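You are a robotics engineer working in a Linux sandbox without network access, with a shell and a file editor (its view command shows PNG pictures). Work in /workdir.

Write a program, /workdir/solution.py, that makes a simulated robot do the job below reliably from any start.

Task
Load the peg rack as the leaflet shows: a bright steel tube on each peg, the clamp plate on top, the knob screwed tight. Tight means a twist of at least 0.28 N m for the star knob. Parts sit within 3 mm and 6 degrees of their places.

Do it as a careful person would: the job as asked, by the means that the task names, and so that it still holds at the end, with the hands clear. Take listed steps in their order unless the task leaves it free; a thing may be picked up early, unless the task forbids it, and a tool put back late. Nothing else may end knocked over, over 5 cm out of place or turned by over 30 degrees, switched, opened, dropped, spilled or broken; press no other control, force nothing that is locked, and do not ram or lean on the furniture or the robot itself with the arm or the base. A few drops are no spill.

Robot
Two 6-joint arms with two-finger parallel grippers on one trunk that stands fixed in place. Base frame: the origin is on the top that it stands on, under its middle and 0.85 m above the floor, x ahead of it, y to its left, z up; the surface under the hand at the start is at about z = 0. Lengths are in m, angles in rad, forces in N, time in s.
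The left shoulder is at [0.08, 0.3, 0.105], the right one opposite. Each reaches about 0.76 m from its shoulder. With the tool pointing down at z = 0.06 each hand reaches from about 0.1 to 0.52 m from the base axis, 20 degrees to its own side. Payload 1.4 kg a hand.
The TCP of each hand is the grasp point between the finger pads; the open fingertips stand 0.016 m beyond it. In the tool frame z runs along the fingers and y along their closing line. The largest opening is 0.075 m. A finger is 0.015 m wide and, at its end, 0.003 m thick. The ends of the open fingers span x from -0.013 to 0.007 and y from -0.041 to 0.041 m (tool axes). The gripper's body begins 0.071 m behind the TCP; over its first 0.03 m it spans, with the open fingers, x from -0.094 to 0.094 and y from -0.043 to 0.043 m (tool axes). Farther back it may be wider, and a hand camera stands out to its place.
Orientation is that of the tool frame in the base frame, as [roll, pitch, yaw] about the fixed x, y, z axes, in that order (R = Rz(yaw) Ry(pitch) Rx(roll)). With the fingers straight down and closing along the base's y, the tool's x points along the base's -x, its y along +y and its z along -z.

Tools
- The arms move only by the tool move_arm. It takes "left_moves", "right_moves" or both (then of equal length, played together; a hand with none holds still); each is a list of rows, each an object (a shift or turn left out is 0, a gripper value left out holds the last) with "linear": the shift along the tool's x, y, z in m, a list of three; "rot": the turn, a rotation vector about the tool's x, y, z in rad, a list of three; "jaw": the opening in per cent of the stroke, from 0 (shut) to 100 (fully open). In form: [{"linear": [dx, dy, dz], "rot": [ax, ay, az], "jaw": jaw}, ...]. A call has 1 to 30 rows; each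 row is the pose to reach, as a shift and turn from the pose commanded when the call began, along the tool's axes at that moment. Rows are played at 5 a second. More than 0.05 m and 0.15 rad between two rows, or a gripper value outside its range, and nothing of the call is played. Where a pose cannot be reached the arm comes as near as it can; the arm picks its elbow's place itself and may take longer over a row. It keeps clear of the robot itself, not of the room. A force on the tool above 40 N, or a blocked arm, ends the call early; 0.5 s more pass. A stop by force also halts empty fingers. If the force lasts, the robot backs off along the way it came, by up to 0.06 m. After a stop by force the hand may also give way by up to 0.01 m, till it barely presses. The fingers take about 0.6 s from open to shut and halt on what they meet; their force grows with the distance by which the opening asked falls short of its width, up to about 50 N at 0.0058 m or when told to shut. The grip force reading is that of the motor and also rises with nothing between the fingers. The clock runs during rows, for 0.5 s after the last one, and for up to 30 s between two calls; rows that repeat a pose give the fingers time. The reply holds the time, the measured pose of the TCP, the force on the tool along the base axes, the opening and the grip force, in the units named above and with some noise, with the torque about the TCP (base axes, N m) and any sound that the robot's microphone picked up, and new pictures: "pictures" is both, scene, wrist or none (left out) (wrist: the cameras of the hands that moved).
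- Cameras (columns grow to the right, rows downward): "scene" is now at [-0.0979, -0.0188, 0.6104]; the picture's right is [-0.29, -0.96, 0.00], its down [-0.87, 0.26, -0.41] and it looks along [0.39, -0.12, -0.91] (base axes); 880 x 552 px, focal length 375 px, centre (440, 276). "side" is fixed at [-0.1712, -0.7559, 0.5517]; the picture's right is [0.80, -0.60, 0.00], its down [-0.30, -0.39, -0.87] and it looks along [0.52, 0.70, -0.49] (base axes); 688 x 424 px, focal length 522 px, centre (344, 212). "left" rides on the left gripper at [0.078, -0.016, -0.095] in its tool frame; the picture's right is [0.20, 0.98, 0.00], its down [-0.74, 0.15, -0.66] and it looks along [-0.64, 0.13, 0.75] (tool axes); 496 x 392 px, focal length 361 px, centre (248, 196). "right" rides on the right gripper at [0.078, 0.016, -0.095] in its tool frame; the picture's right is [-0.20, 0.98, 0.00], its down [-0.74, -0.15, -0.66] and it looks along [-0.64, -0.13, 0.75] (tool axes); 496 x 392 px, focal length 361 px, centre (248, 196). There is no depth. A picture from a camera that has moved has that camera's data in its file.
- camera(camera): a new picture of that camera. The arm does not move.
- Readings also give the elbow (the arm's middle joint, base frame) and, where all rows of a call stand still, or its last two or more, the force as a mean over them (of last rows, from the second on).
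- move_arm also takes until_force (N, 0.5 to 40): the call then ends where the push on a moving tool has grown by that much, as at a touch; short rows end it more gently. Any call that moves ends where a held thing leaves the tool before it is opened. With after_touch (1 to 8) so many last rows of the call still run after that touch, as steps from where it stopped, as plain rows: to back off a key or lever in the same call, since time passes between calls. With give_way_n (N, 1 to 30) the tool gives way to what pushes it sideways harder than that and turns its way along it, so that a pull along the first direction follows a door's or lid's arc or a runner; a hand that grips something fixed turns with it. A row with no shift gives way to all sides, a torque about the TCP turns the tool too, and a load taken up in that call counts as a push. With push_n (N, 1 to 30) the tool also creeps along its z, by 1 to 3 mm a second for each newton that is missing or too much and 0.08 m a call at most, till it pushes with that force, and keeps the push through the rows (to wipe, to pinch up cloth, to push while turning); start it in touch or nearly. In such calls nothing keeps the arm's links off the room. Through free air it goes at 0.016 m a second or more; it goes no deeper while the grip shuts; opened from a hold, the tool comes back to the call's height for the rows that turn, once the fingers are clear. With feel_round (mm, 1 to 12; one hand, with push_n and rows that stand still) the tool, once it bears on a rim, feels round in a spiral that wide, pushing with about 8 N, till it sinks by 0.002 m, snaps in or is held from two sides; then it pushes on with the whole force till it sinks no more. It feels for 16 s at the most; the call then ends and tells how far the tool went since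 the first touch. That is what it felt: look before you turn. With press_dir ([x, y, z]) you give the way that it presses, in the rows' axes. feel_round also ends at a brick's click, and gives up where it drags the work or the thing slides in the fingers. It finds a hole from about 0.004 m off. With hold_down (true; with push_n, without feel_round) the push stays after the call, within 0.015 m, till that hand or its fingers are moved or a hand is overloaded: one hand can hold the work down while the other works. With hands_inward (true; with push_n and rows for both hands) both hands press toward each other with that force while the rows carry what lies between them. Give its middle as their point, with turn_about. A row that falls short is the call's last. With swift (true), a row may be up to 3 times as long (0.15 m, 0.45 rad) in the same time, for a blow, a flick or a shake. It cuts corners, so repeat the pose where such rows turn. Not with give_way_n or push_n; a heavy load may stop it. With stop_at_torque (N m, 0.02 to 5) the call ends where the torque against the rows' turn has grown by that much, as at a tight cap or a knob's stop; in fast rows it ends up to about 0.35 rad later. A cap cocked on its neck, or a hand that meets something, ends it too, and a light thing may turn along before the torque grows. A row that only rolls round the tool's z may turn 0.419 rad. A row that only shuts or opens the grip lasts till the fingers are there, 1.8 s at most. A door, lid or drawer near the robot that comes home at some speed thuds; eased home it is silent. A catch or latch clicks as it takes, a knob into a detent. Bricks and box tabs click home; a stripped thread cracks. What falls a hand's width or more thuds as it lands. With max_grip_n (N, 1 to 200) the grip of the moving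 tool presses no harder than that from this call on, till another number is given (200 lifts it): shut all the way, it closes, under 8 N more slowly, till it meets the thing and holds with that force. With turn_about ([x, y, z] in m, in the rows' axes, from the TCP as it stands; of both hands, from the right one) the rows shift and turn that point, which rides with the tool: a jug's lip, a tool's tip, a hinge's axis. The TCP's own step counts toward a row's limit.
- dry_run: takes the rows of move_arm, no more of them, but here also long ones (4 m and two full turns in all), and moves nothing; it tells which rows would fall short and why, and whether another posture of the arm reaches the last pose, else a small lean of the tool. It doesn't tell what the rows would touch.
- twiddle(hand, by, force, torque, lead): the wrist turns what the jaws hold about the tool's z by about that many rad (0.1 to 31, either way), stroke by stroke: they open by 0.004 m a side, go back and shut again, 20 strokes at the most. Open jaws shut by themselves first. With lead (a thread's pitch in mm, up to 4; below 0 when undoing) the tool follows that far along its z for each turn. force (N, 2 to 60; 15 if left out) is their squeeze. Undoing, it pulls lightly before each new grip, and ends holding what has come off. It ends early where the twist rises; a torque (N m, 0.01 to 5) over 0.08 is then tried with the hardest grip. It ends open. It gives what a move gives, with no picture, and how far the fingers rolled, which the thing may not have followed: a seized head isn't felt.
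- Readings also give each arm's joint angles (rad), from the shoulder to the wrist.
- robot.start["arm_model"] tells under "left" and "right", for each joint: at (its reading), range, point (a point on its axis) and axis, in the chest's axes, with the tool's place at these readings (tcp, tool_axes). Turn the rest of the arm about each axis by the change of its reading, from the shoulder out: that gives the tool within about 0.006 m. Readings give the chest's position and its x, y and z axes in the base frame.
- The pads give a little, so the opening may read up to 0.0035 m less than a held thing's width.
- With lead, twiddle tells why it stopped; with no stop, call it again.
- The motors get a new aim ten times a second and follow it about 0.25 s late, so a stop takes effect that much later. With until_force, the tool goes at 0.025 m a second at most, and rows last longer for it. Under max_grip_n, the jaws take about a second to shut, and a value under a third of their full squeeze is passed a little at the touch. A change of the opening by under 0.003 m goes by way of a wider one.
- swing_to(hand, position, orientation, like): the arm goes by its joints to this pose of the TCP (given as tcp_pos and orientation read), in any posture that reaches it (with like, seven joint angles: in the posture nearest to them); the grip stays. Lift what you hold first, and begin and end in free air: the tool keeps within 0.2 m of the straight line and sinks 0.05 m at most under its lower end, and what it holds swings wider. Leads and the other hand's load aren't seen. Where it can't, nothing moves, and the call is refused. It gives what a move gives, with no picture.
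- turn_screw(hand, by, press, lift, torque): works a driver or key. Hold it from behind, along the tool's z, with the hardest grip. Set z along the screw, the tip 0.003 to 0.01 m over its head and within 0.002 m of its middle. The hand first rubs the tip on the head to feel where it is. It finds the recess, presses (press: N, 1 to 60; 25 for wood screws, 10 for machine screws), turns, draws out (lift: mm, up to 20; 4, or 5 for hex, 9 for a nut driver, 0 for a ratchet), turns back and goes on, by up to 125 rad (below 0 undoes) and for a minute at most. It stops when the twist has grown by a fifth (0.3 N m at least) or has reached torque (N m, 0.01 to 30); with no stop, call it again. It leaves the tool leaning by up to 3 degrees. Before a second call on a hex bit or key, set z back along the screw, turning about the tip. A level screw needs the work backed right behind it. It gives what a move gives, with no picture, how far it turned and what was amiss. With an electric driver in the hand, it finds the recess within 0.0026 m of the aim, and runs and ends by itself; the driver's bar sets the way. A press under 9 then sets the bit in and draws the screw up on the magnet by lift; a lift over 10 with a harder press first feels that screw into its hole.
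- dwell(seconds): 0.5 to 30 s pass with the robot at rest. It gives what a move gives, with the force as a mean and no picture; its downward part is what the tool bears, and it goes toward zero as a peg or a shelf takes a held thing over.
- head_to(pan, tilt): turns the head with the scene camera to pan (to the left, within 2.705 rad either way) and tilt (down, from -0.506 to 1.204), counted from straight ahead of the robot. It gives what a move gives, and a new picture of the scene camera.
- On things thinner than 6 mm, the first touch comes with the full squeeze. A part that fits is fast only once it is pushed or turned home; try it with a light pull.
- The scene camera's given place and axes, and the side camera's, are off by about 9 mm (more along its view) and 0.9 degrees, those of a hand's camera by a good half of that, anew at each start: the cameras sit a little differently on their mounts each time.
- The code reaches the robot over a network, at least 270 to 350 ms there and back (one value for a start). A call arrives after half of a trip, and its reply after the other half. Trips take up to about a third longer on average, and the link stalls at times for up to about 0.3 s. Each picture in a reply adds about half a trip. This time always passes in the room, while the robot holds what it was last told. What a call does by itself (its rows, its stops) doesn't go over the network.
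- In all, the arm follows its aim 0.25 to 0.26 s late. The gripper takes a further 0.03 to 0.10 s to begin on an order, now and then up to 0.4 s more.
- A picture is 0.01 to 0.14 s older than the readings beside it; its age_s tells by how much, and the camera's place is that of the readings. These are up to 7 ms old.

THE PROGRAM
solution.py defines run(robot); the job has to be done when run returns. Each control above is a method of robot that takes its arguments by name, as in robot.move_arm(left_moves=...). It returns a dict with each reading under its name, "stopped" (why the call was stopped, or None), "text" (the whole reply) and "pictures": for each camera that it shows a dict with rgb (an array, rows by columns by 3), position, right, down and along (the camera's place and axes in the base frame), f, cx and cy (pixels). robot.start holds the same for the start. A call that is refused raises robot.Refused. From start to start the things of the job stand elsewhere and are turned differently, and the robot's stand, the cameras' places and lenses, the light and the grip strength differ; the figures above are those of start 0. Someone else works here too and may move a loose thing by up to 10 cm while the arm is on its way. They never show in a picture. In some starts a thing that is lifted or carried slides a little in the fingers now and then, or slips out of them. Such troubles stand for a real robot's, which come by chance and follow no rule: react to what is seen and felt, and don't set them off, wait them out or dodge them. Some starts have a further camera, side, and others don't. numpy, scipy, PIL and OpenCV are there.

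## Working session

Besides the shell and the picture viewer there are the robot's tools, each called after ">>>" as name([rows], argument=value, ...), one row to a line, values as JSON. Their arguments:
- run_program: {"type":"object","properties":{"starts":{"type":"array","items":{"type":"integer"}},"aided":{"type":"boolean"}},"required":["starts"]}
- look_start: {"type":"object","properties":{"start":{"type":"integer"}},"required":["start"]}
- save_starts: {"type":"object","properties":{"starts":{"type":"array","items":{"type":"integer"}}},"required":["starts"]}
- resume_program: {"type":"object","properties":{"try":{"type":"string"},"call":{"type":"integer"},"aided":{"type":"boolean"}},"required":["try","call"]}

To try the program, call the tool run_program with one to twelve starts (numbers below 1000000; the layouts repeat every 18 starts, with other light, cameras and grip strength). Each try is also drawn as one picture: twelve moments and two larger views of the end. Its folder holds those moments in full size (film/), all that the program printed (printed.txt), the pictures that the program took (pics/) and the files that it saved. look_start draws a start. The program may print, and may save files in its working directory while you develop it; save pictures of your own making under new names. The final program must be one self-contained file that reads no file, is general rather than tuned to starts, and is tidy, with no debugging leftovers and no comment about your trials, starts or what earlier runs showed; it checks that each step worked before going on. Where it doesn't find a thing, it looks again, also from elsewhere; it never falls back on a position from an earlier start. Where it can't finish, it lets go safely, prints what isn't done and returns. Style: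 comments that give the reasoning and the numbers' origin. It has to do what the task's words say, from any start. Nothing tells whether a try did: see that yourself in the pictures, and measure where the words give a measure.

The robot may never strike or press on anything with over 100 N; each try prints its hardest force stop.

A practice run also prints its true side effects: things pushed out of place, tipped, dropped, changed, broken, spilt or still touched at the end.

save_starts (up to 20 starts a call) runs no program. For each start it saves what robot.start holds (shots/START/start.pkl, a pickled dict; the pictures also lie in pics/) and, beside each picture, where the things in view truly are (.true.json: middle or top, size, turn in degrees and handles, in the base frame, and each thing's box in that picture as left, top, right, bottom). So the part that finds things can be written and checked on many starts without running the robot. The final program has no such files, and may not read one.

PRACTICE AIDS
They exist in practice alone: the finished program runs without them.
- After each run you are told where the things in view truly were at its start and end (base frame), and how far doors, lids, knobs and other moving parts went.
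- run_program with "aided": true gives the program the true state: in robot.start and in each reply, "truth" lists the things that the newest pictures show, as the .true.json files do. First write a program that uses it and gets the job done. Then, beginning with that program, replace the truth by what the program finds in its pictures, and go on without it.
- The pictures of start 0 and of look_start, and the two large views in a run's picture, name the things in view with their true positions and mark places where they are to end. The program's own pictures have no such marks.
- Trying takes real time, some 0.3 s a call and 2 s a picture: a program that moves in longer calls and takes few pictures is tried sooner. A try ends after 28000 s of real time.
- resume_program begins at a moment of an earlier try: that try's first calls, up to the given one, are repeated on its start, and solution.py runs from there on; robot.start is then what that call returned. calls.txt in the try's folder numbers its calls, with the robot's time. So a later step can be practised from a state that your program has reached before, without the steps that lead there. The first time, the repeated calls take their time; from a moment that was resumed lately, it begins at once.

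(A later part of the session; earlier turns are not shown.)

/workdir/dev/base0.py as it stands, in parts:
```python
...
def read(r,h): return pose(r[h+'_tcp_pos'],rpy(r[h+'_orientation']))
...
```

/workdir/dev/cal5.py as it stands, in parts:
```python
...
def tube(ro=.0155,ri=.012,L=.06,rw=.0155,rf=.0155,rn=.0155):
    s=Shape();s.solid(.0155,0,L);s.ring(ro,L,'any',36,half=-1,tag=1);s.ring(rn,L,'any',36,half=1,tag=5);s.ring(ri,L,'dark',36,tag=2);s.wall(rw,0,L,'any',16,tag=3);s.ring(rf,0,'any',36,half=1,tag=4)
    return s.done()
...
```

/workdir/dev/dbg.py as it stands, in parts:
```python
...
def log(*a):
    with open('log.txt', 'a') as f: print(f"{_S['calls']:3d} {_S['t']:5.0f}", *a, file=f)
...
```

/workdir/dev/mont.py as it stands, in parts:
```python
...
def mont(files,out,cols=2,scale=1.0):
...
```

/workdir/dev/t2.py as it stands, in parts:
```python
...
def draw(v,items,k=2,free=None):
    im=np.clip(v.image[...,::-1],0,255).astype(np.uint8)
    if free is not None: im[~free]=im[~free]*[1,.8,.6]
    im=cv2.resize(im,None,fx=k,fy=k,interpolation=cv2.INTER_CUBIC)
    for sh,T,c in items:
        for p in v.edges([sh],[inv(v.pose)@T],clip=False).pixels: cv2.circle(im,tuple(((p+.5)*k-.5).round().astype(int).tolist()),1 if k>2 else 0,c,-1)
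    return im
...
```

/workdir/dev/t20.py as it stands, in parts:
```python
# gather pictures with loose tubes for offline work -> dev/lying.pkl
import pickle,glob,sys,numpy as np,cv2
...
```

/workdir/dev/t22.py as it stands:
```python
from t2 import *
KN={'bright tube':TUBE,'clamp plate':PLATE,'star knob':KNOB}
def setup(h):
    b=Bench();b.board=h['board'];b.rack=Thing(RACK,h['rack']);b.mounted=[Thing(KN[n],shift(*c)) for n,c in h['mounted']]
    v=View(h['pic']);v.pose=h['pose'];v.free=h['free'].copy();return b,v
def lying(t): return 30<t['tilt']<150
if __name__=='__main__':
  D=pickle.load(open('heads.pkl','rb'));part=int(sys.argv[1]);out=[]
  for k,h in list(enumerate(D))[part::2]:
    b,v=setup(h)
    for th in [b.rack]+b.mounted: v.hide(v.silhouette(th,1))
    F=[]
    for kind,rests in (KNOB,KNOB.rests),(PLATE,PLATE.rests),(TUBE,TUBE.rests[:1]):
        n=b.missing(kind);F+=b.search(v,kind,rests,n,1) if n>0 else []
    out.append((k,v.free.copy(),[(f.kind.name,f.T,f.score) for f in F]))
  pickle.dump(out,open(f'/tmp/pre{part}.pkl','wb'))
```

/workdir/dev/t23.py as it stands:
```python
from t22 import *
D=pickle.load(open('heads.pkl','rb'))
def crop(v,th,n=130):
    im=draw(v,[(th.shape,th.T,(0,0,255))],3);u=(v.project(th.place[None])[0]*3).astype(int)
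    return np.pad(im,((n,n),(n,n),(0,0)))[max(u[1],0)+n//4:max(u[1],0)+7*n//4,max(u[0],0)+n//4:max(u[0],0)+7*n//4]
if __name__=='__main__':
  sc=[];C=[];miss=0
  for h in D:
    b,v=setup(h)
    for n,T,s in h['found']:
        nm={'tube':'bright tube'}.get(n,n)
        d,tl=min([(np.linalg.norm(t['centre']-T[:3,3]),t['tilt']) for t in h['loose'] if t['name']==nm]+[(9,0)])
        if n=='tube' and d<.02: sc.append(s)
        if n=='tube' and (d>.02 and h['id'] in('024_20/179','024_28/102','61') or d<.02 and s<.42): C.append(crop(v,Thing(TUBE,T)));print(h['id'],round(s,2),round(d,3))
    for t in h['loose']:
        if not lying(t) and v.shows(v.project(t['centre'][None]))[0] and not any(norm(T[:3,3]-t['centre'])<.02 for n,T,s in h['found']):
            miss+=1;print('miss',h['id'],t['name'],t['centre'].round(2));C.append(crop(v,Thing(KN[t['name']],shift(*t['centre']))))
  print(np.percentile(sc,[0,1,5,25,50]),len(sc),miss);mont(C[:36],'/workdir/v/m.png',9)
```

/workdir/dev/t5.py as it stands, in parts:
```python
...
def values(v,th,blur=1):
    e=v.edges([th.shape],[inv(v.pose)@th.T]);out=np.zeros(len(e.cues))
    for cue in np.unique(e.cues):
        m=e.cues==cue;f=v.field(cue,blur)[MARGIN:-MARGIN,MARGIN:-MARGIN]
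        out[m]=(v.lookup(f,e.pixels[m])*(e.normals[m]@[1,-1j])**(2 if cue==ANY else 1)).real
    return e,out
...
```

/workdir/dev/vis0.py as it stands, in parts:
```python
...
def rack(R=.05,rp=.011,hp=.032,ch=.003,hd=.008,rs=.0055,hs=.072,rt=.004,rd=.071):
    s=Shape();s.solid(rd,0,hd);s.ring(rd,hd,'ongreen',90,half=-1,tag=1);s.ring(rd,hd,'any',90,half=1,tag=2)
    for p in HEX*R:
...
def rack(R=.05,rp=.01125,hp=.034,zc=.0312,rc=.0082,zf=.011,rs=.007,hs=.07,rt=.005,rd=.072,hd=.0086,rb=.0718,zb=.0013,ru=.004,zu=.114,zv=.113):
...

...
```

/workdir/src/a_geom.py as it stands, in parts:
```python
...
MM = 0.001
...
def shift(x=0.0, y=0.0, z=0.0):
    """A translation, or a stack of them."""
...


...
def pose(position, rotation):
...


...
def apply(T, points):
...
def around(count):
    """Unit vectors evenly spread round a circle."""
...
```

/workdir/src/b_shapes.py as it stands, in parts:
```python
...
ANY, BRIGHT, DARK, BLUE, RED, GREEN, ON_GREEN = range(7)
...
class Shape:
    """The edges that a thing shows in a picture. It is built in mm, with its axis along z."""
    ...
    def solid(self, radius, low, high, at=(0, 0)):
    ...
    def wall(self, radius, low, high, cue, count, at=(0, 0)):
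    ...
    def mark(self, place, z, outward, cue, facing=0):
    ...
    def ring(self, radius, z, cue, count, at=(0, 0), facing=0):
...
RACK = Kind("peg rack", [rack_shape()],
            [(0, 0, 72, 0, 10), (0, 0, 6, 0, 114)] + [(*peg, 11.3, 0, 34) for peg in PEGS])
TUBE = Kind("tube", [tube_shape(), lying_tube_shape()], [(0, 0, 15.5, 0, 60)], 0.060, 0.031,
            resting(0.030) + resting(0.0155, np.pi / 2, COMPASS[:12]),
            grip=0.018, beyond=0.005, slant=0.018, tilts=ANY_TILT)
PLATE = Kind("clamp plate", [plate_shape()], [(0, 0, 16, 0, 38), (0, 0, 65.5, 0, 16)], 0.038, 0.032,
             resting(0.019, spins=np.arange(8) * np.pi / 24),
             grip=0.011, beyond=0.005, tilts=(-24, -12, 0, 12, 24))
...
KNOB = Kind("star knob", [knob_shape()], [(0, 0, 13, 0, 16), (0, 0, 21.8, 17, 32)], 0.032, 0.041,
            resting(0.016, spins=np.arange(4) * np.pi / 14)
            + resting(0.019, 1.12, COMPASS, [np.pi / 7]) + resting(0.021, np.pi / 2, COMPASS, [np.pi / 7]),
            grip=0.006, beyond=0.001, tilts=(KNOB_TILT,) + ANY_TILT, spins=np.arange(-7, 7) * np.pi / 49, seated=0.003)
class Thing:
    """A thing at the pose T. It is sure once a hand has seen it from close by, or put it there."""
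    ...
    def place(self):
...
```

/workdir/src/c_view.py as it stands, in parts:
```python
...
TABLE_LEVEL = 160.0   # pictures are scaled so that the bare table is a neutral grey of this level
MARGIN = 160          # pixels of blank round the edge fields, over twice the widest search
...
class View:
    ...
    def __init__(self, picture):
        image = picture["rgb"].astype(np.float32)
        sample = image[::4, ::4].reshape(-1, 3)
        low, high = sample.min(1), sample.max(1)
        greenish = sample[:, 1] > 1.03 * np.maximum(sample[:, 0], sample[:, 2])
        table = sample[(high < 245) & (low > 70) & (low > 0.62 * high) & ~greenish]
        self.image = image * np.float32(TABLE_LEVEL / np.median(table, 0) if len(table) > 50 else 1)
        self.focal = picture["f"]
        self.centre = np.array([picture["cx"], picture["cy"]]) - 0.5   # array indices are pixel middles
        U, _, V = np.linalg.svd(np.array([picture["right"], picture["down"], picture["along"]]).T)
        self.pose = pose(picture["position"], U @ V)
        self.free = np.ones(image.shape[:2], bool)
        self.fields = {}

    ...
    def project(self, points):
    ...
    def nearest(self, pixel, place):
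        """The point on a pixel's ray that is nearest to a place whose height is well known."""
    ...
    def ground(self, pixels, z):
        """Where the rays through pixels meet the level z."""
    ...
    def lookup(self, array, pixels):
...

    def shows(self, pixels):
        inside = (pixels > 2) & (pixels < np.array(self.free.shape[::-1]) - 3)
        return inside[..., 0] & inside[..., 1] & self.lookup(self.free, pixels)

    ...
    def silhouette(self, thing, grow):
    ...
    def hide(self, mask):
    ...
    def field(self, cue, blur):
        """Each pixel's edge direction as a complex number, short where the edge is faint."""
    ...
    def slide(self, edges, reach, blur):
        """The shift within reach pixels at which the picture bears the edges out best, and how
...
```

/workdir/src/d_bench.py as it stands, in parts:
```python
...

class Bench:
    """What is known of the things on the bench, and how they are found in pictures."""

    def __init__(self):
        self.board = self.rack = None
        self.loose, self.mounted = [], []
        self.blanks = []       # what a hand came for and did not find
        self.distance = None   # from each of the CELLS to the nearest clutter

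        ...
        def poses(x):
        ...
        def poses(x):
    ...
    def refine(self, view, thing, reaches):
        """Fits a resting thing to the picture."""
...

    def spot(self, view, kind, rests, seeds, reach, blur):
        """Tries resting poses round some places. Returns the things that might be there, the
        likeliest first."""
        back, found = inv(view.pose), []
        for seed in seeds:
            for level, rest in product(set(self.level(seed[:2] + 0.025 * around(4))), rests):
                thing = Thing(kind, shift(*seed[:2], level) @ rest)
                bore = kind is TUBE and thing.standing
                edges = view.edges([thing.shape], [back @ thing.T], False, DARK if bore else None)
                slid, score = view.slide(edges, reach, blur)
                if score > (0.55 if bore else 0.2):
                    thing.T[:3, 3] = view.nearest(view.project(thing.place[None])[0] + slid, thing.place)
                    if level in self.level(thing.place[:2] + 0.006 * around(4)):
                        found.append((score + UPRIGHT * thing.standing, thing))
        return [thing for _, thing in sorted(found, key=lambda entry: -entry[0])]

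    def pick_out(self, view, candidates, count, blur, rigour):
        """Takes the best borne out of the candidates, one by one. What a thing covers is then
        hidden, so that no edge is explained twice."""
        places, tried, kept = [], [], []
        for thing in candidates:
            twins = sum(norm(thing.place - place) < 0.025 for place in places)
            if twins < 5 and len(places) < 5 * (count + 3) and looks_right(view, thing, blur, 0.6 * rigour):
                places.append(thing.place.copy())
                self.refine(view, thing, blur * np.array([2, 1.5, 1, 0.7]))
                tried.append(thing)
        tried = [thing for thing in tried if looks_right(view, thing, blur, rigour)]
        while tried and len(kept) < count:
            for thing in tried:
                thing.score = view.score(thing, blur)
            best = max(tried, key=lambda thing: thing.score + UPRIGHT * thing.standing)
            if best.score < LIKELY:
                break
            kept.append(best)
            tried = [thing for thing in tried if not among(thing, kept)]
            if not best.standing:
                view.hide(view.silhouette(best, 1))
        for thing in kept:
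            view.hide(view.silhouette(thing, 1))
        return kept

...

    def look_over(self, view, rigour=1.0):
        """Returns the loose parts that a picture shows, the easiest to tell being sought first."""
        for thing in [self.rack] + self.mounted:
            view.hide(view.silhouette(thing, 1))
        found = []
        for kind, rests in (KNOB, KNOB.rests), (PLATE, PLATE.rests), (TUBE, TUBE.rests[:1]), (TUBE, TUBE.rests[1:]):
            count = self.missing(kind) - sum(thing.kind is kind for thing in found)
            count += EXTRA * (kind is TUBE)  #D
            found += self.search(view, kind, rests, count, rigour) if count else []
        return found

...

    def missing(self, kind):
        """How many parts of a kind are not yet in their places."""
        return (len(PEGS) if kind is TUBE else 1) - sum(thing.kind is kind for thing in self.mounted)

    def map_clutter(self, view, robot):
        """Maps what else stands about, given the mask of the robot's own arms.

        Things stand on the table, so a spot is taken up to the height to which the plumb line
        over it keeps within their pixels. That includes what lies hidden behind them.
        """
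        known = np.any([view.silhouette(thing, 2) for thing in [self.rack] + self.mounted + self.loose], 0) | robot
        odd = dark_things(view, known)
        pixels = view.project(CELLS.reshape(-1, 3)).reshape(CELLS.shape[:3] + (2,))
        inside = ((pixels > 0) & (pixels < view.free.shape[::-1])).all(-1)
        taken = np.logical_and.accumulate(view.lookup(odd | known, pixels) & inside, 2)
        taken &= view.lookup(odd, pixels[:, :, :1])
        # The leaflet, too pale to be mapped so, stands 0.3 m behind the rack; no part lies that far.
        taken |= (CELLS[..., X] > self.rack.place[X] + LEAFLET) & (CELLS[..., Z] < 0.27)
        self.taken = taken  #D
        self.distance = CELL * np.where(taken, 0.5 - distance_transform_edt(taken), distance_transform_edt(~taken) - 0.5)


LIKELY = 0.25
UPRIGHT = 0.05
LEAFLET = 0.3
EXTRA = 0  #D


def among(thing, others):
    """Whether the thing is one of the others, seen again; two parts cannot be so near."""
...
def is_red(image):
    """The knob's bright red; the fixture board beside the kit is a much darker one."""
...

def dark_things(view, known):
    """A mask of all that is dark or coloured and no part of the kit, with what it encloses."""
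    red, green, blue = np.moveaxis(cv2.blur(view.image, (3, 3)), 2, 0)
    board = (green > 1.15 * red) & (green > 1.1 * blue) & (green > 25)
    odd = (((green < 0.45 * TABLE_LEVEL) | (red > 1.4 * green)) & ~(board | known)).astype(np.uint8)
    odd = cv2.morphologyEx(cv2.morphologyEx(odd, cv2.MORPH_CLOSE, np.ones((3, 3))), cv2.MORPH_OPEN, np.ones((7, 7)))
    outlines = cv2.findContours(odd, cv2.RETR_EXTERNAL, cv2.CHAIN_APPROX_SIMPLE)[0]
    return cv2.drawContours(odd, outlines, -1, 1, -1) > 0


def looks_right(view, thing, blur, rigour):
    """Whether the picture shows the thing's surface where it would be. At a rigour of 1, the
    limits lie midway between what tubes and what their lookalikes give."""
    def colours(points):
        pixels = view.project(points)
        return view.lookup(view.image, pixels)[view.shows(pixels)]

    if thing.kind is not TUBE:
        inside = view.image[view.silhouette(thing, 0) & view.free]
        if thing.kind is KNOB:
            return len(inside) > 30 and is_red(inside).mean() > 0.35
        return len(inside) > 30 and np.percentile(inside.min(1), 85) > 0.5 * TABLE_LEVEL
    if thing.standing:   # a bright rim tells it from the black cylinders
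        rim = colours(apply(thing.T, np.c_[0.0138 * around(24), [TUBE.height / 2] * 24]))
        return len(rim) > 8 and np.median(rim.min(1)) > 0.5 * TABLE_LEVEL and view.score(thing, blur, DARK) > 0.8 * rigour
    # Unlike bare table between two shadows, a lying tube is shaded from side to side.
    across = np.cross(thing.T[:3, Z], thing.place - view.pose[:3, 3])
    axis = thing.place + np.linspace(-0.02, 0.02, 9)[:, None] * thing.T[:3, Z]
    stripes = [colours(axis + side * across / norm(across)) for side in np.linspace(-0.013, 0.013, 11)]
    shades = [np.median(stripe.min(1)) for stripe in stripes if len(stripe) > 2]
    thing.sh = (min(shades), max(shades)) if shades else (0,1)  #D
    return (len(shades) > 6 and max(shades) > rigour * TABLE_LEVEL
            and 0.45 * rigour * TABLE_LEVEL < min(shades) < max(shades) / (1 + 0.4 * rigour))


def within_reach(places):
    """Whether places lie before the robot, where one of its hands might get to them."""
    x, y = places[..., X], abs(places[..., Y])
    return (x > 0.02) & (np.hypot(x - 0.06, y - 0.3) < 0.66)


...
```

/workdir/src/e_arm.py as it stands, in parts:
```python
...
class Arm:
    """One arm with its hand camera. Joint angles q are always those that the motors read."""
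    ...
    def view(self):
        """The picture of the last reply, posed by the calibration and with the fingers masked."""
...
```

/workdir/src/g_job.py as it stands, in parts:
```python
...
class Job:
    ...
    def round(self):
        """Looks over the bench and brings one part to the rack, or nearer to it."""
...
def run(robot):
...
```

```bash
cd /workdir; export OMP_NUM_THREADS=1 OPENBLAS_NUM_THREADS=1; for d in runs/024_*; do echo -n "$(tail -1 $d/log.txt) | "; done; echo; python3 - <<'E'
import re
p='/workdir/src/d_bench.py';s=open(p).read()
a=s.index('    def spot(self');b=s.index('    def look_over(self')
s=s[:a]+'''    def spot(self, view, kind, rests, seeds, reach, blur):
        """Tries resting poses round some places. Returns the things that might be there."""
        back, found = inv(view.pose), []
        for seed in seeds:
            for level, rest in product(set(self.level(seed[:2] + 0.025 * around(4))), rests):
                thing = Thing(kind, shift(*seed[:2], level) @ rest)
                bore = kind is TUBE and thing.standing
                edges = view.edges([thing.shape], [back @ thing.T], False, DARK if bore else None)
                slid, score = view.slide(edges, reach, blur)
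                if score > (0.55 if bore else 0.2):
                    thing.T[:3, 3] = view.nearest(view.project(thing.place[None])[0] + slid, thing.place)
                    if level in self.level(thing.place[:2] + 0.006 * around(4)):
                        found.append(thing)
        return found

    def pick_out(self, view, candidates, count, blur, least):
        """Fits the likeliest candidates, and takes up to count of them that score at least so much.
        What a thing covers is then hidden, so that no edge is explained twice."""
        def rank(things):
            for thing in things:
                thing.score = likeness(view, thing, blur)
                thing.score -= sum(0.1 for blank in self.blanks if among(thing, [blank]))
            return sorted(things, key=lambda thing: -thing.score)

        places, tried, kept = [], [], []
        for thing in rank(candidates):
            twins = sum(norm(thing.place - place) < 0.025 for place in places)
            if twins < 4 and len(places) < 4 * (count + 3) and thing.score > least - 0.8:
                places.append(thing.place.copy())
                self.refine(view, thing, blur * np.array([2, 1.5, 1, 0.7]))
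                tried.append(thing)
        while tried and len(kept) < count:
            best = rank(tried)[0]
            if best.score < least:
                break
            kept.append(best)
            tried = [thing for thing in tried if not among(thing, kept) and thing.score > least]
            if not best.standing:
                view.hide(view.silhouette(best, 1))
        for thing in kept:
            view.hide(view.silhouette(thing, 1))
        return kept

    def search(self, view, kind, rests, count, least):
        """Looks for up to count things of a kind in these resting poses."""
        # Blur by the scale of the picture, so that a tube is about 20 blurred pixels wide.
        distance = norm(view.ground(view.centre, 0) - view.pose[:3, 3])
        blur = int(np.clip(round(view.focal * TUBE.width / distance / 20), 1, 3))
        reach = (20 if kind is PLATE else 10) * blur
        if kind is KNOB:
            _, _, sizes, seeds = cv2.connectedComponentsWithStats((is_red(view.image) & view.free).astype(np.uint8))
            seeds = seeds[1:][sizes[1:, cv2.CC_STAT_AREA] > 60 * blur ** 2]
        else:
            rows, columns = view.free.shape
            seeds = np.mgrid[reach:columns:2 * reach, reach:rows:2 * reach].reshape(2, -1).T.astype(float)
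        if kind is not KNOB and len(rests) > 1:   # to save time, only where there are bright edges
            edgy = abs(view.field(ANY, blur)[MARGIN:-MARGIN, MARGIN:-MARGIN]) > 0.5
            bright = cv2.erode(view.image.min(2), np.ones((5, 5))) > 0.55 * TABLE_LEVEL
            on_board = cv2.dilate(is_green(view.image).astype(np.uint8), np.ones((5, 5))) > 0
            edgy &= bright | on_board & (view.image.min(2) > 0.7 * TABLE_LEVEL)
            busy = cv2.blur(edgy.astype(np.float32), (2 * reach + 9 * blur,) * 2)
            seeds = seeds[view.lookup(busy, seeds) > 0.015]
        seeds = view.ground(seeds, 0.025)
        away = abs(seeds - self.rack.place)
        seeds = seeds[within_reach(seeds) & (away[:, X] < LEAFLET - 0.02) & (away[:, Y] < 0.6)]
        return self.pick_out(view, self.spot(view, kind, rests, seeds, reach, blur), count, blur, least)

'''+s[b:]
s=s.replace('def look_over(self, view, rigour=1.0):','def look_over(self, view, least):').replace('count, rigour) if count','count, least) if count')
a=s.index('def looks_right');b=s.index('def within_reach')
s=s[:a]+'''def likeness(view, thing, blur):
    """How well the picture shows a thing: mostly its edges' score, if its surface looks right."""
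    score = view.score(thing, blur)
    if thing.kind is not TUBE:
        inside = view.image[view.silhouette(thing, 0) & view.free]
        if len(inside) < 30:
            return -1
        if thing.kind is KNOB:   # one that is partly hidden fits about as well in any pose
            return score + 0.1 * thing.standing if is_red(inside).mean() > 0.35 else -1
        return score + 0.1 if np.percentile(inside.min(1), 85) > 0.5 * TABLE_LEVEL else -1
    if not thing.standing:
        return score + stripes(view, thing, blur)
    # A bright rim tells it from the black cylinders.
    pixels = view.project(apply(thing.T, np.c_[0.0138 * around(24), [TUBE.height / 2] * 24]))
    rim = view.lookup(view.image, pixels)[view.shows(pixels)]
    if len(rim) < 9 or np.median(rim.min(1)) < 0.5 * TABLE_LEVEL:
        return -1
    return score - max(0.8 - view.score(thing, blur, DARK), 0)


def stripes(view, tube, blur):
    """What the shading adds to a lying tube's score, as its edges alone are mimicked by shadows.

    It mirrors the room in stripes that run along it, are none of them dark, and stop at its ends
    and flanks. The weights are those of a logistic fit to pictures of tubes and their lookalikes.
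    """
    axis, ray = tube.T[:3, Z], tube.place - view.pose[:3, 3]
    across = np.cross(axis, ray) / norm(np.cross(axis, ray))
    along, side = np.mgrid[-42:43:2, -20:21:2][..., None] * MM
    rise = np.sqrt(np.maximum(0.0159 ** 2 - side ** 2, 0))
    pixels = view.project(tube.place + along * axis + side * across + rise * np.cross(axis, across))
    shown = view.shows(pixels)
    if shown[10:-10, 4:-4].mean() < 0.5:
        return -2
    grey = np.where(shown, view.sample(pixels, blur), np.nan)
    shade = np.log(np.maximum(grey, 20) / TABLE_LEVEL)

    def known(measure, values, otherwise=0.1):
        return measure(values[np.isfinite(values)]) if np.isfinite(values).any() else otherwise

    profile = np.array([known(np.median, stripe, np.nan) for stripe in shade[10:-10].T])
    miss, steps = abs(shade - profile)[:, 4:-4], abs(profile[2:] - profile[:-2])
    crosswise = known(np.median, abs(np.diff(profile[4:-4])), 0) + 0.003
    lengthwise = known(np.median, miss[10:-10]) + 0.01
    end = max(known(np.mean, miss[:5]), known(np.mean, miss[-5:])) + 0.02
    flank = min(known(np.max, steps[:3]), known(np.max, steps[-3:])) + 0.02
    darkness = max(-0.47 - known(np.min, profile[4:-4]), 0)
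    return 0.35 * np.log(crosswise / lengthwise) + 0.12 * np.log(end * flank) - 0.6 * darkness + 0.2


'''+s[b:]
s=s.replace('''def dark_things(view, known):
    """A mask of all that is dark or coloured and no part of the kit, with what it encloses."""
    red, green, blue = np.moveaxis(cv2.blur(view.image, (3, 3)), 2, 0)
    board = (green > 1.15 * red) & (green > 1.1 * blue) & (green > 25)
    odd = (((green < 0.45 * TABLE_LEVEL) | (red > 1.4 * green)) & ~(board | known)).astype(np.uint8)''','''def is_green(image):
    red, green, blue = np.moveaxis(image, -1, 0)
    return (green > 1.15 * red) & (green > 1.1 * blue) & (green > 25)


def dark_things(view, known):
    """A mask of all that is dark or coloured and no part of the kit, with what it encloses."""
    image = cv2.blur(view.image, (3, 3))
    red, green = image[..., 0], image[..., 1]
    odd = (((green < 0.45 * TABLE_LEVEL) | (red > 1.4 * green)) & ~(is_green(image) | known)).astype(np.uint8)''')
s=s.replace('LIKELY = 0.25\nUPRIGHT = 0.05\n','')
open(p,'w').write(s)
p='/workdir/src/c_view.py';s=open(p).read()
s=s.replace('''    def shows(self, pixels):''','''    def sample(self, pixels, blur):
        """The darkest colour channel at a grid of pixels, smoothed."""
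        if blur not in self.greys:
            self.greys[blur] = cv2.blur(self.image.min(2), (2 * blur - 1,) * 2)
        return cv2.remap(self.greys[blur], pixels.astype(np.float32), None, cv2.INTER_LINEAR)

    def shows(self, pixels):''').replace('self.fields = {}','self.fields, self.greys = {}, {}')
open(p,'w').write(s)
E
cd dev; cat > t33.py <<'E'
# full head finder on cached heads
from t22 import *
D=pickle.load(open('heads.pkl','rb'));part=int(sys.argv[1]);EXTRA=1;out=[];t0=time.time()
for k,h in list(enumerate(D))[part::int(sys.argv[2])]:
    b,v=setup(h);free=v.free.copy()
    for th in [b.rack]+b.mounted: v.hide(v.silhouette(th,1))
    free=v.free.copy();F=[]
    for kind,rests,least in (KNOB,KNOB.rests,.3),(PLATE,PLATE.rests,.3),(TUBE,TUBE.rests[:1],.47),(TUBE,TUBE.rests[1:],.1):
        n=b.missing(kind)-sum(f.kind is kind for f in F)+(kind is TUBE);F+=b.search(v,kind,rests,n,least) if n>0 else []
    v.free=free;hit=[]
    for f in F:
        nm={'tube':'bright tube'}.get(f.kind.name,f.kind.name)
        d,i=min([(norm(t['centre']-f.place),i) for i,t in enumerate(h['loose']) if t['name']==nm]+[(9,-1)])
        ok=d<.02 and lying(h['loose'][i])!=f.standing
        if ok: hit.append(i)
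        out.append((h['id'],f.kind.name[:2]+'L'*(not f.standing),ok,f.score,d,f.T))
    for i,t in enumerate(h['loose']):
        if i not in hit and v.shows(v.project(t['centre'][None]))[0]: out.append((h['id'],t['name'][:2].replace('br','tu')+'L'*lying(t),None,0,0,t['centre']))
pickle.dump(out,open(f'/tmp/res{part}.pkl','wb'));print(time.time()-t0)
E
cat > t34.py <<'E'
import pickle,numpy as np
R=sum((pickle.load(open(f'/tmp/res{p}.pkl','rb')) for p in(0,1)),[])
for k in('st','stL','cl','tu','tuL'):
    G=sorted(r[3] for r in R if r[1]==k and r[2]);B=sorted(((round(r[3],2),r[0]) for r in R if r[1]==k and r[2] is not None and not r[2]),reverse=True)
    print(k,len(G),np.round(G[:8],2),np.round(np.median(G),2),'d',np.percentile([r[4]*1000 for r in R if r[1]==k and r[2]],[50,90]).round(1),'false',len(B),B[:8],'miss',[r[0] for r in R if r[1]==k and r[2] is None])
E
(python3 t33.py 0 4 & python3 t33.py 1 4; wait); python3 t34.py
```

```text
410  1410 cpu 401 | 350  1429 cpu 467 | 240  1206 cpu 558 | 281  1265 cpu 457 | 434  1423 cpu 345 | 242  1217 cpu 532 | 136   752 cpu 373 | 181   938 cpu 460 | 154   846 cpu 455 | 391  1287 cpu 291 | 137   776 cpu 397 | 171   956 cpu 600 | 
519.7491359710693
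524.4463586807251
st 57 [0.6  0.62 0.63 0.8  0.81 0.93 0.94 0.94] 1.02 d [2.9 5. ] false 4 [(np.float64(0.9), '024_27/107'), (np.float64(0.89), '024_27/88'), (np.float64(0.72), '023_8/180'), (np.float64(0.69), '024_22/123')] miss []
stL 2 [0.69 0.69] 0.69 d [10.1 10.1] false 5 [(np.float64(0.71), '024_19/284'), (np.float64(0.71), '024_19/209'), (np.float64(0.7), '024_19/6'), (np.float64(0.69), '024_19/264'), (np.float64(0.47), '75')] miss ['024_27/88', '023_8/180', '024_22/123', '024_27/107']
cl 72 [0.7  0.71 0.8  0.82 0.82 0.83 0.83 0.84] 0.93 d [2.4 7.9] false 0 [] miss []
tu 202 [0.53 0.53 0.56 0.56 0.57 0.57 0.59 0.59] 0.71 d [1.9 4. ] false 1 [(np.float64(0.55), '024_20/179')] miss []
tuL 76 [0.55 0.6  0.61 0.71 0.75 0.76 0.76 0.78] 1.14 d [2.3 4.1] false 77 [(np.float64(0.65), '024_31/186'), (np.float64(0.63), '024_19/6'), (np.float64(0.62), '024_19/284'), (np.float64(0.6), '024_19/264'), (np.float64(0.59), '75'), (np.float64(0.57), '12'), (np.float64(0.57), '024_19/209'), (np.float64(0.55), '024_20/200')] miss ['024_28/102']
```

```bash
cd /workdir/dev; export OMP_NUM_THREADS=1 OPENBLAS_NUM_THREADS=1; cat > t35.py <<'E'
from t23 import *
R_=sum((pickle.load(open(f'/tmp/res{p}.pkl','rb')) for p in(0,1)),[]);H={h['id']:h for h in D}
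B=sorted([r for r in R_ if r[1]=='tuL' and r[2] is not None and not r[2]],key=lambda r:-r[3])[:16]
C=[crop(setup(H[r[0]])[1],Thing(TUBE,r[5])) for r in B]+[crop(setup(H[r[0]])[1],Thing(TUBE,shift(*r[5]))) for r in R_ if r[1]=='tuL' and r[2] is None]
print([round(float(r[3]),2) for r in B]);mont(C,'/workdir/v/m.png',9)
E
rm -f ../v/m.png; python3 t35.py
```

```text
[0.65, 0.63, 0.62, 0.6, 0.59, 0.57, 0.57, 0.55, 0.5, 0.49, 0.49, 0.48, 0.47, 0.46, 0.46, 0.45]
```

View /workdir/v/m.png

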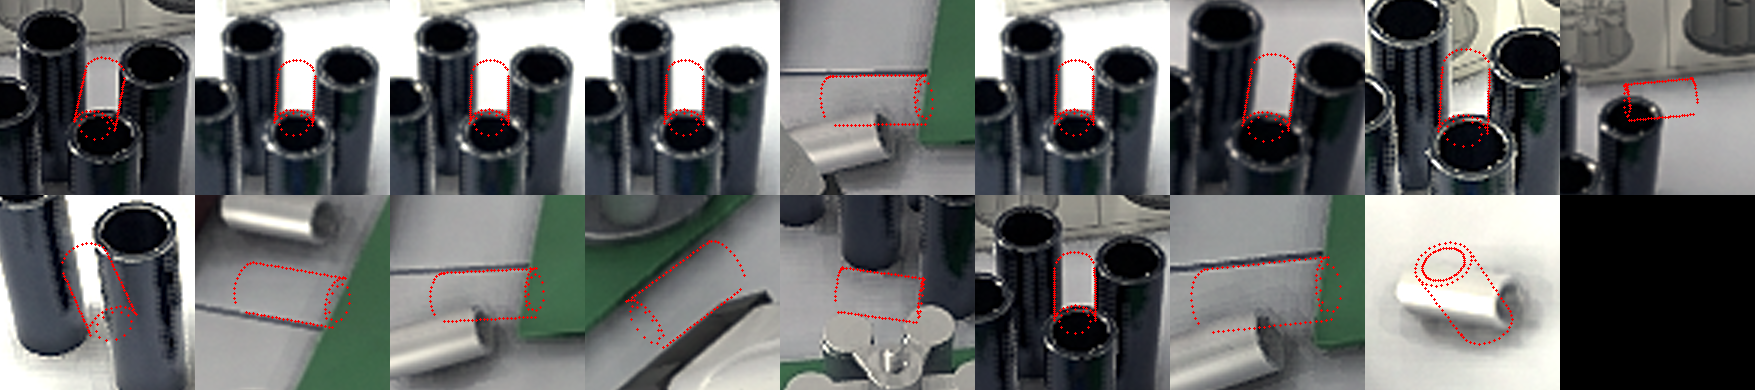

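```bash
cd /workdir; export OMP_NUM_THREADS=1 OPENBLAS_NUM_THREADS=1; python3 - <<'E'
p='/workdir/src/d_bench.py';s=open(p).read()
a=s.index('    def search(self');b=s.index('    def missing(self')
s=s[:a]+'''    def search(self, view, kind, rests, count, least):
        """Looks for up to count things of a kind in these resting poses."""
        blur = view.blur()
        reach, coarse = (20 if kind is PLATE else 10) * blur, blur
        rows, columns = view.free.shape
        seeds = np.mgrid[reach:columns:2 * reach, reach:rows:2 * reach].reshape(2, -1).T.astype(float)
        if kind is KNOB:
            _, _, sizes, seeds = cv2.connectedComponentsWithStats((is_red(view.image) & view.free).astype(np.uint8))
            seeds = seeds[1:][sizes[1:, cv2.CC_STAT_AREA] > 60 * blur ** 2]
        elif len(rests) > 1:
            if kind is TUBE:   # the gaps between the black cylinders would pass for lying tubes
                view.hide(cv2.dilate(dark_things(view, ~view.free, 20 * blur), np.ones((5, 5))) > 0)
                coarse = 2 * blur
            # To save time, it is sought only where there are bright edges.
            edgy = abs(view.field(ANY, blur)[MARGIN:-MARGIN, MARGIN:-MARGIN]) > 0.4
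            edgy &= view.image.min(2) > 0.7 * TABLE_LEVEL
            busy = cv2.blur(edgy.astype(np.float32), (2 * reach + 9 * blur,) * 2)
            seeds = seeds[view.lookup(busy, seeds) > 0.025]
        seeds = view.ground(seeds, 0.025)
        away = abs(seeds - self.rack.place)
        seeds = seeds[within_reach(seeds) & (away[:, X] < LEAFLET - 0.02) & (away[:, Y] < 0.6)]
        return self.pick_out(view, self.spot(view, kind, rests, seeds, reach, coarse), count, blur, least)

    def look_over(self, view, least):
        """Returns the loose parts that a picture shows. Those known already are only checked, and
        of the others the easiest to tell are sought first."""
        for thing in [self.rack] + self.mounted:
            view.hide(view.silhouette(thing, 1))
        found = []
        for thing in self.loose:
            found += self.pick_out(view, [Thing(thing.kind, thing.T.copy())], 1, view.blur(), PLAIN)
        for kind, rests in (KNOB, KNOB.rests), (PLATE, PLATE.rests), (TUBE, TUBE.rests[:1]), (TUBE, TUBE.rests[1:]):
            count = self.missing(kind) - sum(thing.kind is kind for thing in found)
            found += self.search(view, kind, rests, count, least) if count > 0 else []
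        return found

    def update(self, found):
        """Takes new findings in. What a hand has measured stays as it is, unless all parts of its
        kind are seen elsewhere."""
        def elsewhere(thing):
            return sum(other.kind is thing.kind and not among(other, [thing]) for other in found)

        self.loose = [thing for thing in self.loose if thing.sure and elsewhere(thing) < self.missing(thing.kind)]
        self.loose += [thing for thing in found if not among(thing, self.loose)]

'''+s[b:]
s=s.replace('''def dark_things(view, known):
    """A mask of all that is dark or coloured and no part of the kit, with what it encloses."""''','''def dark_things(view, known, size=0):
    """A mask of all that is dark or coloured, no part of the kit, and over size pixels square,
    with what it encloses."""''').replace('''    return cv2.drawContours(odd, outlines, -1, 1, -1) > 0''','''    outlines = [outline for outline in outlines if cv2.contourArea(outline) > size ** 2]
    return cv2.drawContours(np.zeros_like(odd), outlines, -1, 1, -1)''').replace("odd = dark_things(view, known)","odd = dark_things(view, known) > 0")
s=s.replace("score + 0.1 * thing.standing if","score + 0.1 + 0.03 * thing.standing if").replace("LEAFLET = 0.3\nEXTRA = 0  #D\n","")
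s=s.replace('''class Bench:''','''# Real parts reach a likeness of 0.53 or more in the head's pictures, their lookalikes seldom 0.5.
PLAIN, LIKELY, POSSIBLE = 0.62, 0.48, 0.3
LEAFLET = 0.3   # it stands this far behind the rack, and no part lies that far


class Bench:''')
s=s.replace("# The leaflet, too pale to be mapped so, stands 0.3 m behind the rack; no part lies that far.","# The leaflet is too pale to be mapped so.")
open(p,'w').write(s)
p='/workdir/src/c_view.py';s=open(p).read()
s=s.replace('''    def sample(self''','''    def blur(self):
        """The blur that suits the picture's scale: a tube is then about 20 blurred pixels wide."""
        distance = norm(self.ground(self.centre, 0) - self.pose[:3, 3])
        return int(np.clip(round(self.focal * TUBE.width / distance / 20), 1, 3))

    def sample(self''')
open(p,'w').write(s)
E
cd dev; sed -i 's/PLATE.rests,.3)/PLATE.rests,.4)/' t33.py; (python3 t33.py 0 4 & python3 t33.py 1 4; wait); python3 t34.py | sed 's/np.float64//g'
```

```text
536.7947788238525
538.6879057884216
st 55 [0.63 0.65 0.65 0.84 0.96 0.97 0.97 0.98] 1.05 d [2.8 5. ] false 0 [] miss ['20', '7']
stL 6 [0.79 0.79 0.79 0.79 1.02 1.02] 0.79 d [ 8.5 10.1] false 7 [((0.98), '20'), ((0.83), '7'), ((0.81), '024_19/284'), ((0.81), '024_19/209'), ((0.8), '024_19/6'), ((0.79), '024_19/264'), ((0.57), '75')] miss []
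cl 72 [0.7  0.71 0.8  0.82 0.82 0.83 0.83 0.84] 0.93 d [2.4 7.9] false 0 [] miss []
tu 202 [0.53 0.53 0.56 0.56 0.57 0.57 0.59 0.59] 0.71 d [1.9 4. ] false 1 [((0.55), '024_20/179')] miss []
tuL 77 [0.56 0.61 0.62 0.64 0.66 0.75 0.75 0.76] 1.14 d [2.3 3.8] false 65 [((0.49), '20'), ((0.49), '024_32/119'), ((0.49), '024_21/68'), ((0.47), '39'), ((0.47), '024_27/107'), ((0.46), '21'), ((0.45), '57'), ((0.44), '3')] miss []
```

```bash
cd /workdir/dev; export OMP_NUM_THREADS=1 OPENBLAS_NUM_THREADS=1; cat > t36.py <<'E'
from t22 import *
import cProfile,pstats
D=pickle.load(open('heads.pkl','rb'));h=[h for h in D if h['id']=='024_25/10' or h['id'].startswith('024_25')][0]
b,v=setup(h)
cProfile.run('b.update(b.look_over(v,LIKELY))','/tmp/p');pstats.Stats('/tmp/p').sort_stats('cumtime').print_stats(14)
b,v2=b,setup(h)[1];t=time.time();b.update(b.look_over(v2,LIKELY));print(time.time()-t,len(b.loose))
E
python3 t36.py | cut -c1-120 | grep -v '^$'
```

```text
Tue Dec 22 03:16:59 2026    /tmp/p
         4928673 function calls in 17.948 seconds
   Ordered by: cumulative time
   List reduced from 294 to 14 due to restriction <14>
   ncalls  tottime  percall  cumtime  percall filename:lineno(function)
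        1    0.000    0.000   17.948   17.948 {built-in method builtins.exec}
        1    0.000    0.000   17.948   17.948 <string>:1(<module>)
        1    0.000    0.000   17.948   17.948 <string>:677(look_over)
        4    0.003    0.001   17.942    4.486 <string>:654(search)
        4    0.215    0.054    8.891    2.223 <string>:611(spot)
        4    0.004    0.001    8.821    2.205 <string>:626(pick_out)
       12    0.011    0.001    7.103    0.592 <string>:629(rank)
     1263    0.162    0.000    7.088    0.006 <string>:750(likeness)
     6658    0.983    0.000    7.059    0.001 <string>:399(edges)
     5101    1.887    0.000    4.541    0.001 <string>:442(slide)
     1313    0.018    0.000    3.403    0.003 <string>:458(score)
     1105    0.293    0.000    3.359    0.003 <string>:770(stripes)
     3939    0.046    0.000    2.932    0.001 <string>:461(<genexpr>)
     6658    0.701    0.000    2.617    0.000 <string>:112(edges)
1.0934767723083496 8
```

```bash
cd /workdir/dev; export OMP_NUM_THREADS=1 OPENBLAS_NUM_THREADS=1; cat > t37.py <<'E'
from t23 import *
A=[s for s in pickle.load(open('lying.pkl','rb')) if s['name']=='again']
RACKS={h['id'].split('/')[0]:h['rack'] for h in D if '/' in h['id']}
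def wview(s):
    mount,gap,q,thing,board=s['extra'];a=Arm.__new__(Arm);a.hand='x';a.reply={'pictures':{'x':s['pic']}};a.gap=gap;a.mount_known=True;a.mount=lambda:mount;a.camera=lambda:s['pose']
    b=Bench();b.board=board;b.rack=Thing(RACK,RACKS[s['run'].replace('start','')]);off=np.r_[b.rack.place[:2]-RK[int(s['run'].split('start')[1])%18],0]
    v=a.view();v.hide(v.silhouette(b.rack,1));return b,v,off
if __name__=='__main__':
  out=[];C=[]
  for s in A:
    if len(s['extra'])!=5 or s['run'].replace('start','') not in RACKS: continue
    name,T=s['extra'][3]
    if name!='tube' or T[2,2]>.9: continue
    b,v,off=wview(s)
    c=[(norm(t['centre']+off-T[:3,3]),k) for k,t in enumerate(s['truth']) if t['name']=='bright tube'];d,k=min(c);t=s['truth'][k]
    for u in s['truth']:
        if u['name']=='bright tube' and u['centre'][2]>.048: v.hide(v.silhouette(Thing(TUBE,shift(*(u['centre']+off))),1))
    F=b.pick_out(v,b.spot(v,TUBE,TUBE.rests,[T[:3,3]],36,2),1,2,-1);f=F[0] if F else None
    real=d<.03;e=(f.place-t['centre']-off) if f else np.ones(3)
    ray=(T[:3,3]-v.pose[:3,3]);ray/=norm(ray)
    out.append((real,f.score if f else -1,norm(e),s['run'][-2:],s['call'],-ray[2],f.standing if f else 0))
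    if f and (real and (norm(e)>.005 or f.score<.5) or not real and f.score>.3):
        im=draw(v,[(f.shape,f.T,(0,0,255))],1);cv2.putText(im,'%s %d %.2f %.0f'%(s['run'][-2:],real,f.score,norm(e)*1000),(5,30),0,1,(0,255,255),2);C.append(im)
  R_=[o for o in out if o[0]];print(len(R_),np.round(sorted(o[1] for o in R_)[:20],2),np.percentile([o[2]*1000 for o in R_],[50,75,90,100]).round(1));print(np.round(sorted(o[1] for o in out if not o[0]),2))
  mont(C[:20],'/workdir/v/m.png',5,.75);print(len(C))
E
rm -f ../v/m.png; python3 t37.py
```

```text
67 [0.18 0.35 0.36 0.47 0.49 0.49 0.5  0.51 0.53 0.53 0.56 0.59 0.6  0.61 0.61 0.64 0.65 0.66 0.67 0.67] [ 3.   4.6  6.5 19.6]
[-1.   -0.56 -0.49 -0.45 -0.39 -0.24 -0.24 -0.1   0.06  0.07  0.46  0.65]
20
```

View /workdir/v/m.png

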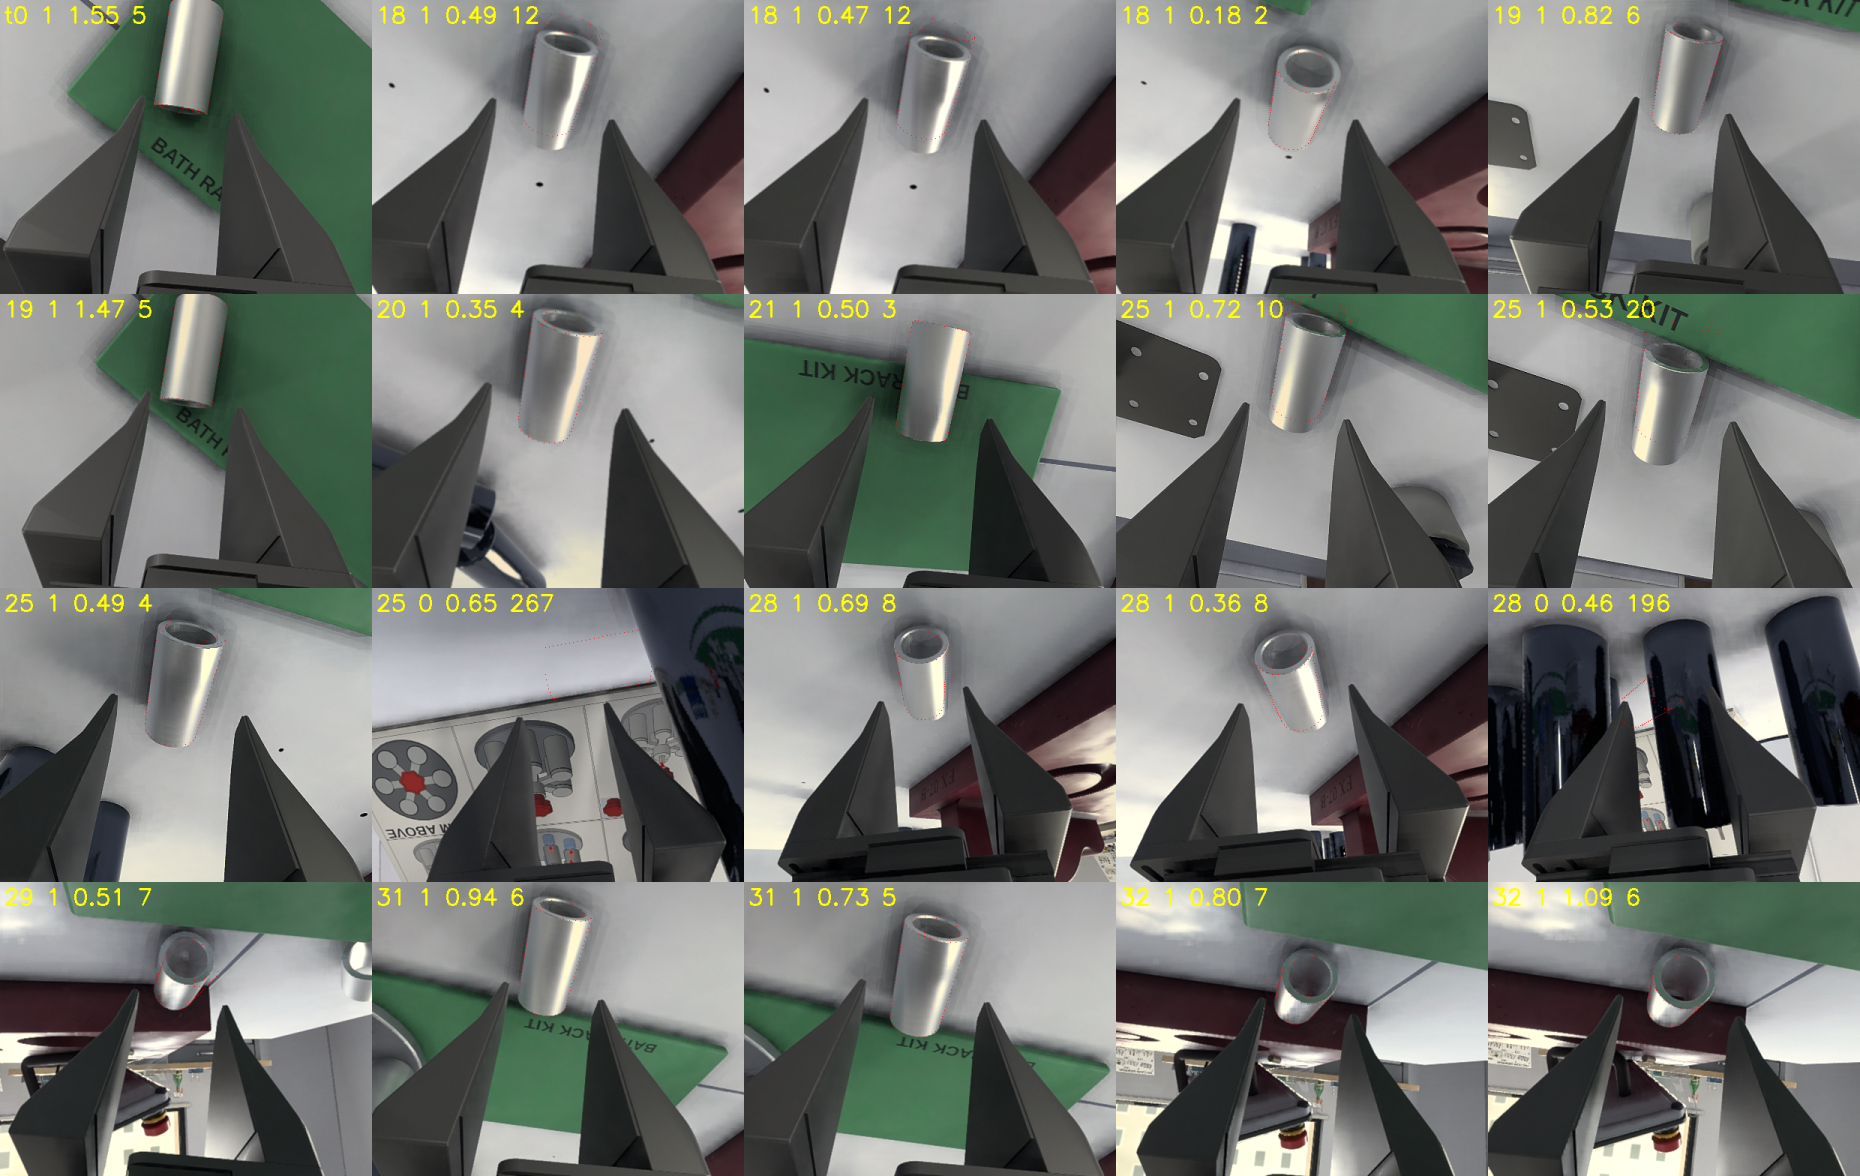

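```bash
cd /workdir/dev; export OMP_NUM_THREADS=1 OPENBLAS_NUM_THREADS=1; cat > /tmp/ins.py <<'E'
def close_shape(v):
    shape = Shape(middle=30)
    shape.solid(15.9, 0.3, 59.7)
    shape.wall(15.9, 0, 60, ANY, 16)
    if v>0: shape.wall(15.9, 0, 60, BRIGHT, 8)
    for z in (0.3, 59.7):
        for outward in around(32)[6:27]:
            shape.mark(15.9 * outward, z, outward, ANY)
        if v>1:
          for outward in around(16)[5:12]:
            shape.mark(15.9 * outward, z, outward, BRIGHT)
            shape.marks[-1, 6:9] = 0, 0, np.sign(z - 30)
        shape.ring(11.9, z, ANY, 24)
    return shape
TUBE.shapes[-1]=close_shape(int(sys.argv[1]))
E
sed '/^if __name__/r /dev/null' t37.py | awk '/^if __name__/{while((getline l<"/tmp/ins.py")>0)print l}{print}' > t38.py; python3 t38.py 0 & (sleep 1; python3 t38.py 1); wait; python3 t38.py 2
```

```text
67 [0.17 0.3  0.3  0.33 0.35 0.37 0.39 0.4  0.46 0.47 0.5  0.5  0.51 0.55 0.64 0.67 0.68 0.7  0.71 0.72] [ 2.8  4.4  6.3 10.1]
[-1.   -1.   -1.   -0.44 -0.39 -0.38 -0.34 -0.27 -0.14  0.3   0.4   0.54]
23
67 [0.3  0.34 0.36 0.36 0.4  0.45 0.47 0.48 0.49 0.51 0.53 0.55 0.56 0.58 0.67 0.69 0.71 0.74 0.76 0.78] [ 2.7  4.4  6.5 12.5]
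[-1.   -1.   -0.65 -0.46 -0.41 -0.31 -0.19 -0.18 -0.1   0.33  0.37  0.54]
22
67 [0.25 0.32 0.35 0.36 0.38 0.39 0.4  0.42 0.47 0.49 0.52 0.54 0.55 0.59 0.61 0.62 0.64 0.66 0.67 0.7 ] [ 2.8  4.4  6.3 13.2]
[-1.   -1.   -0.64 -0.44 -0.43 -0.43 -0.25 -0.16 -0.14  0.33  0.37  0.52]
23
```

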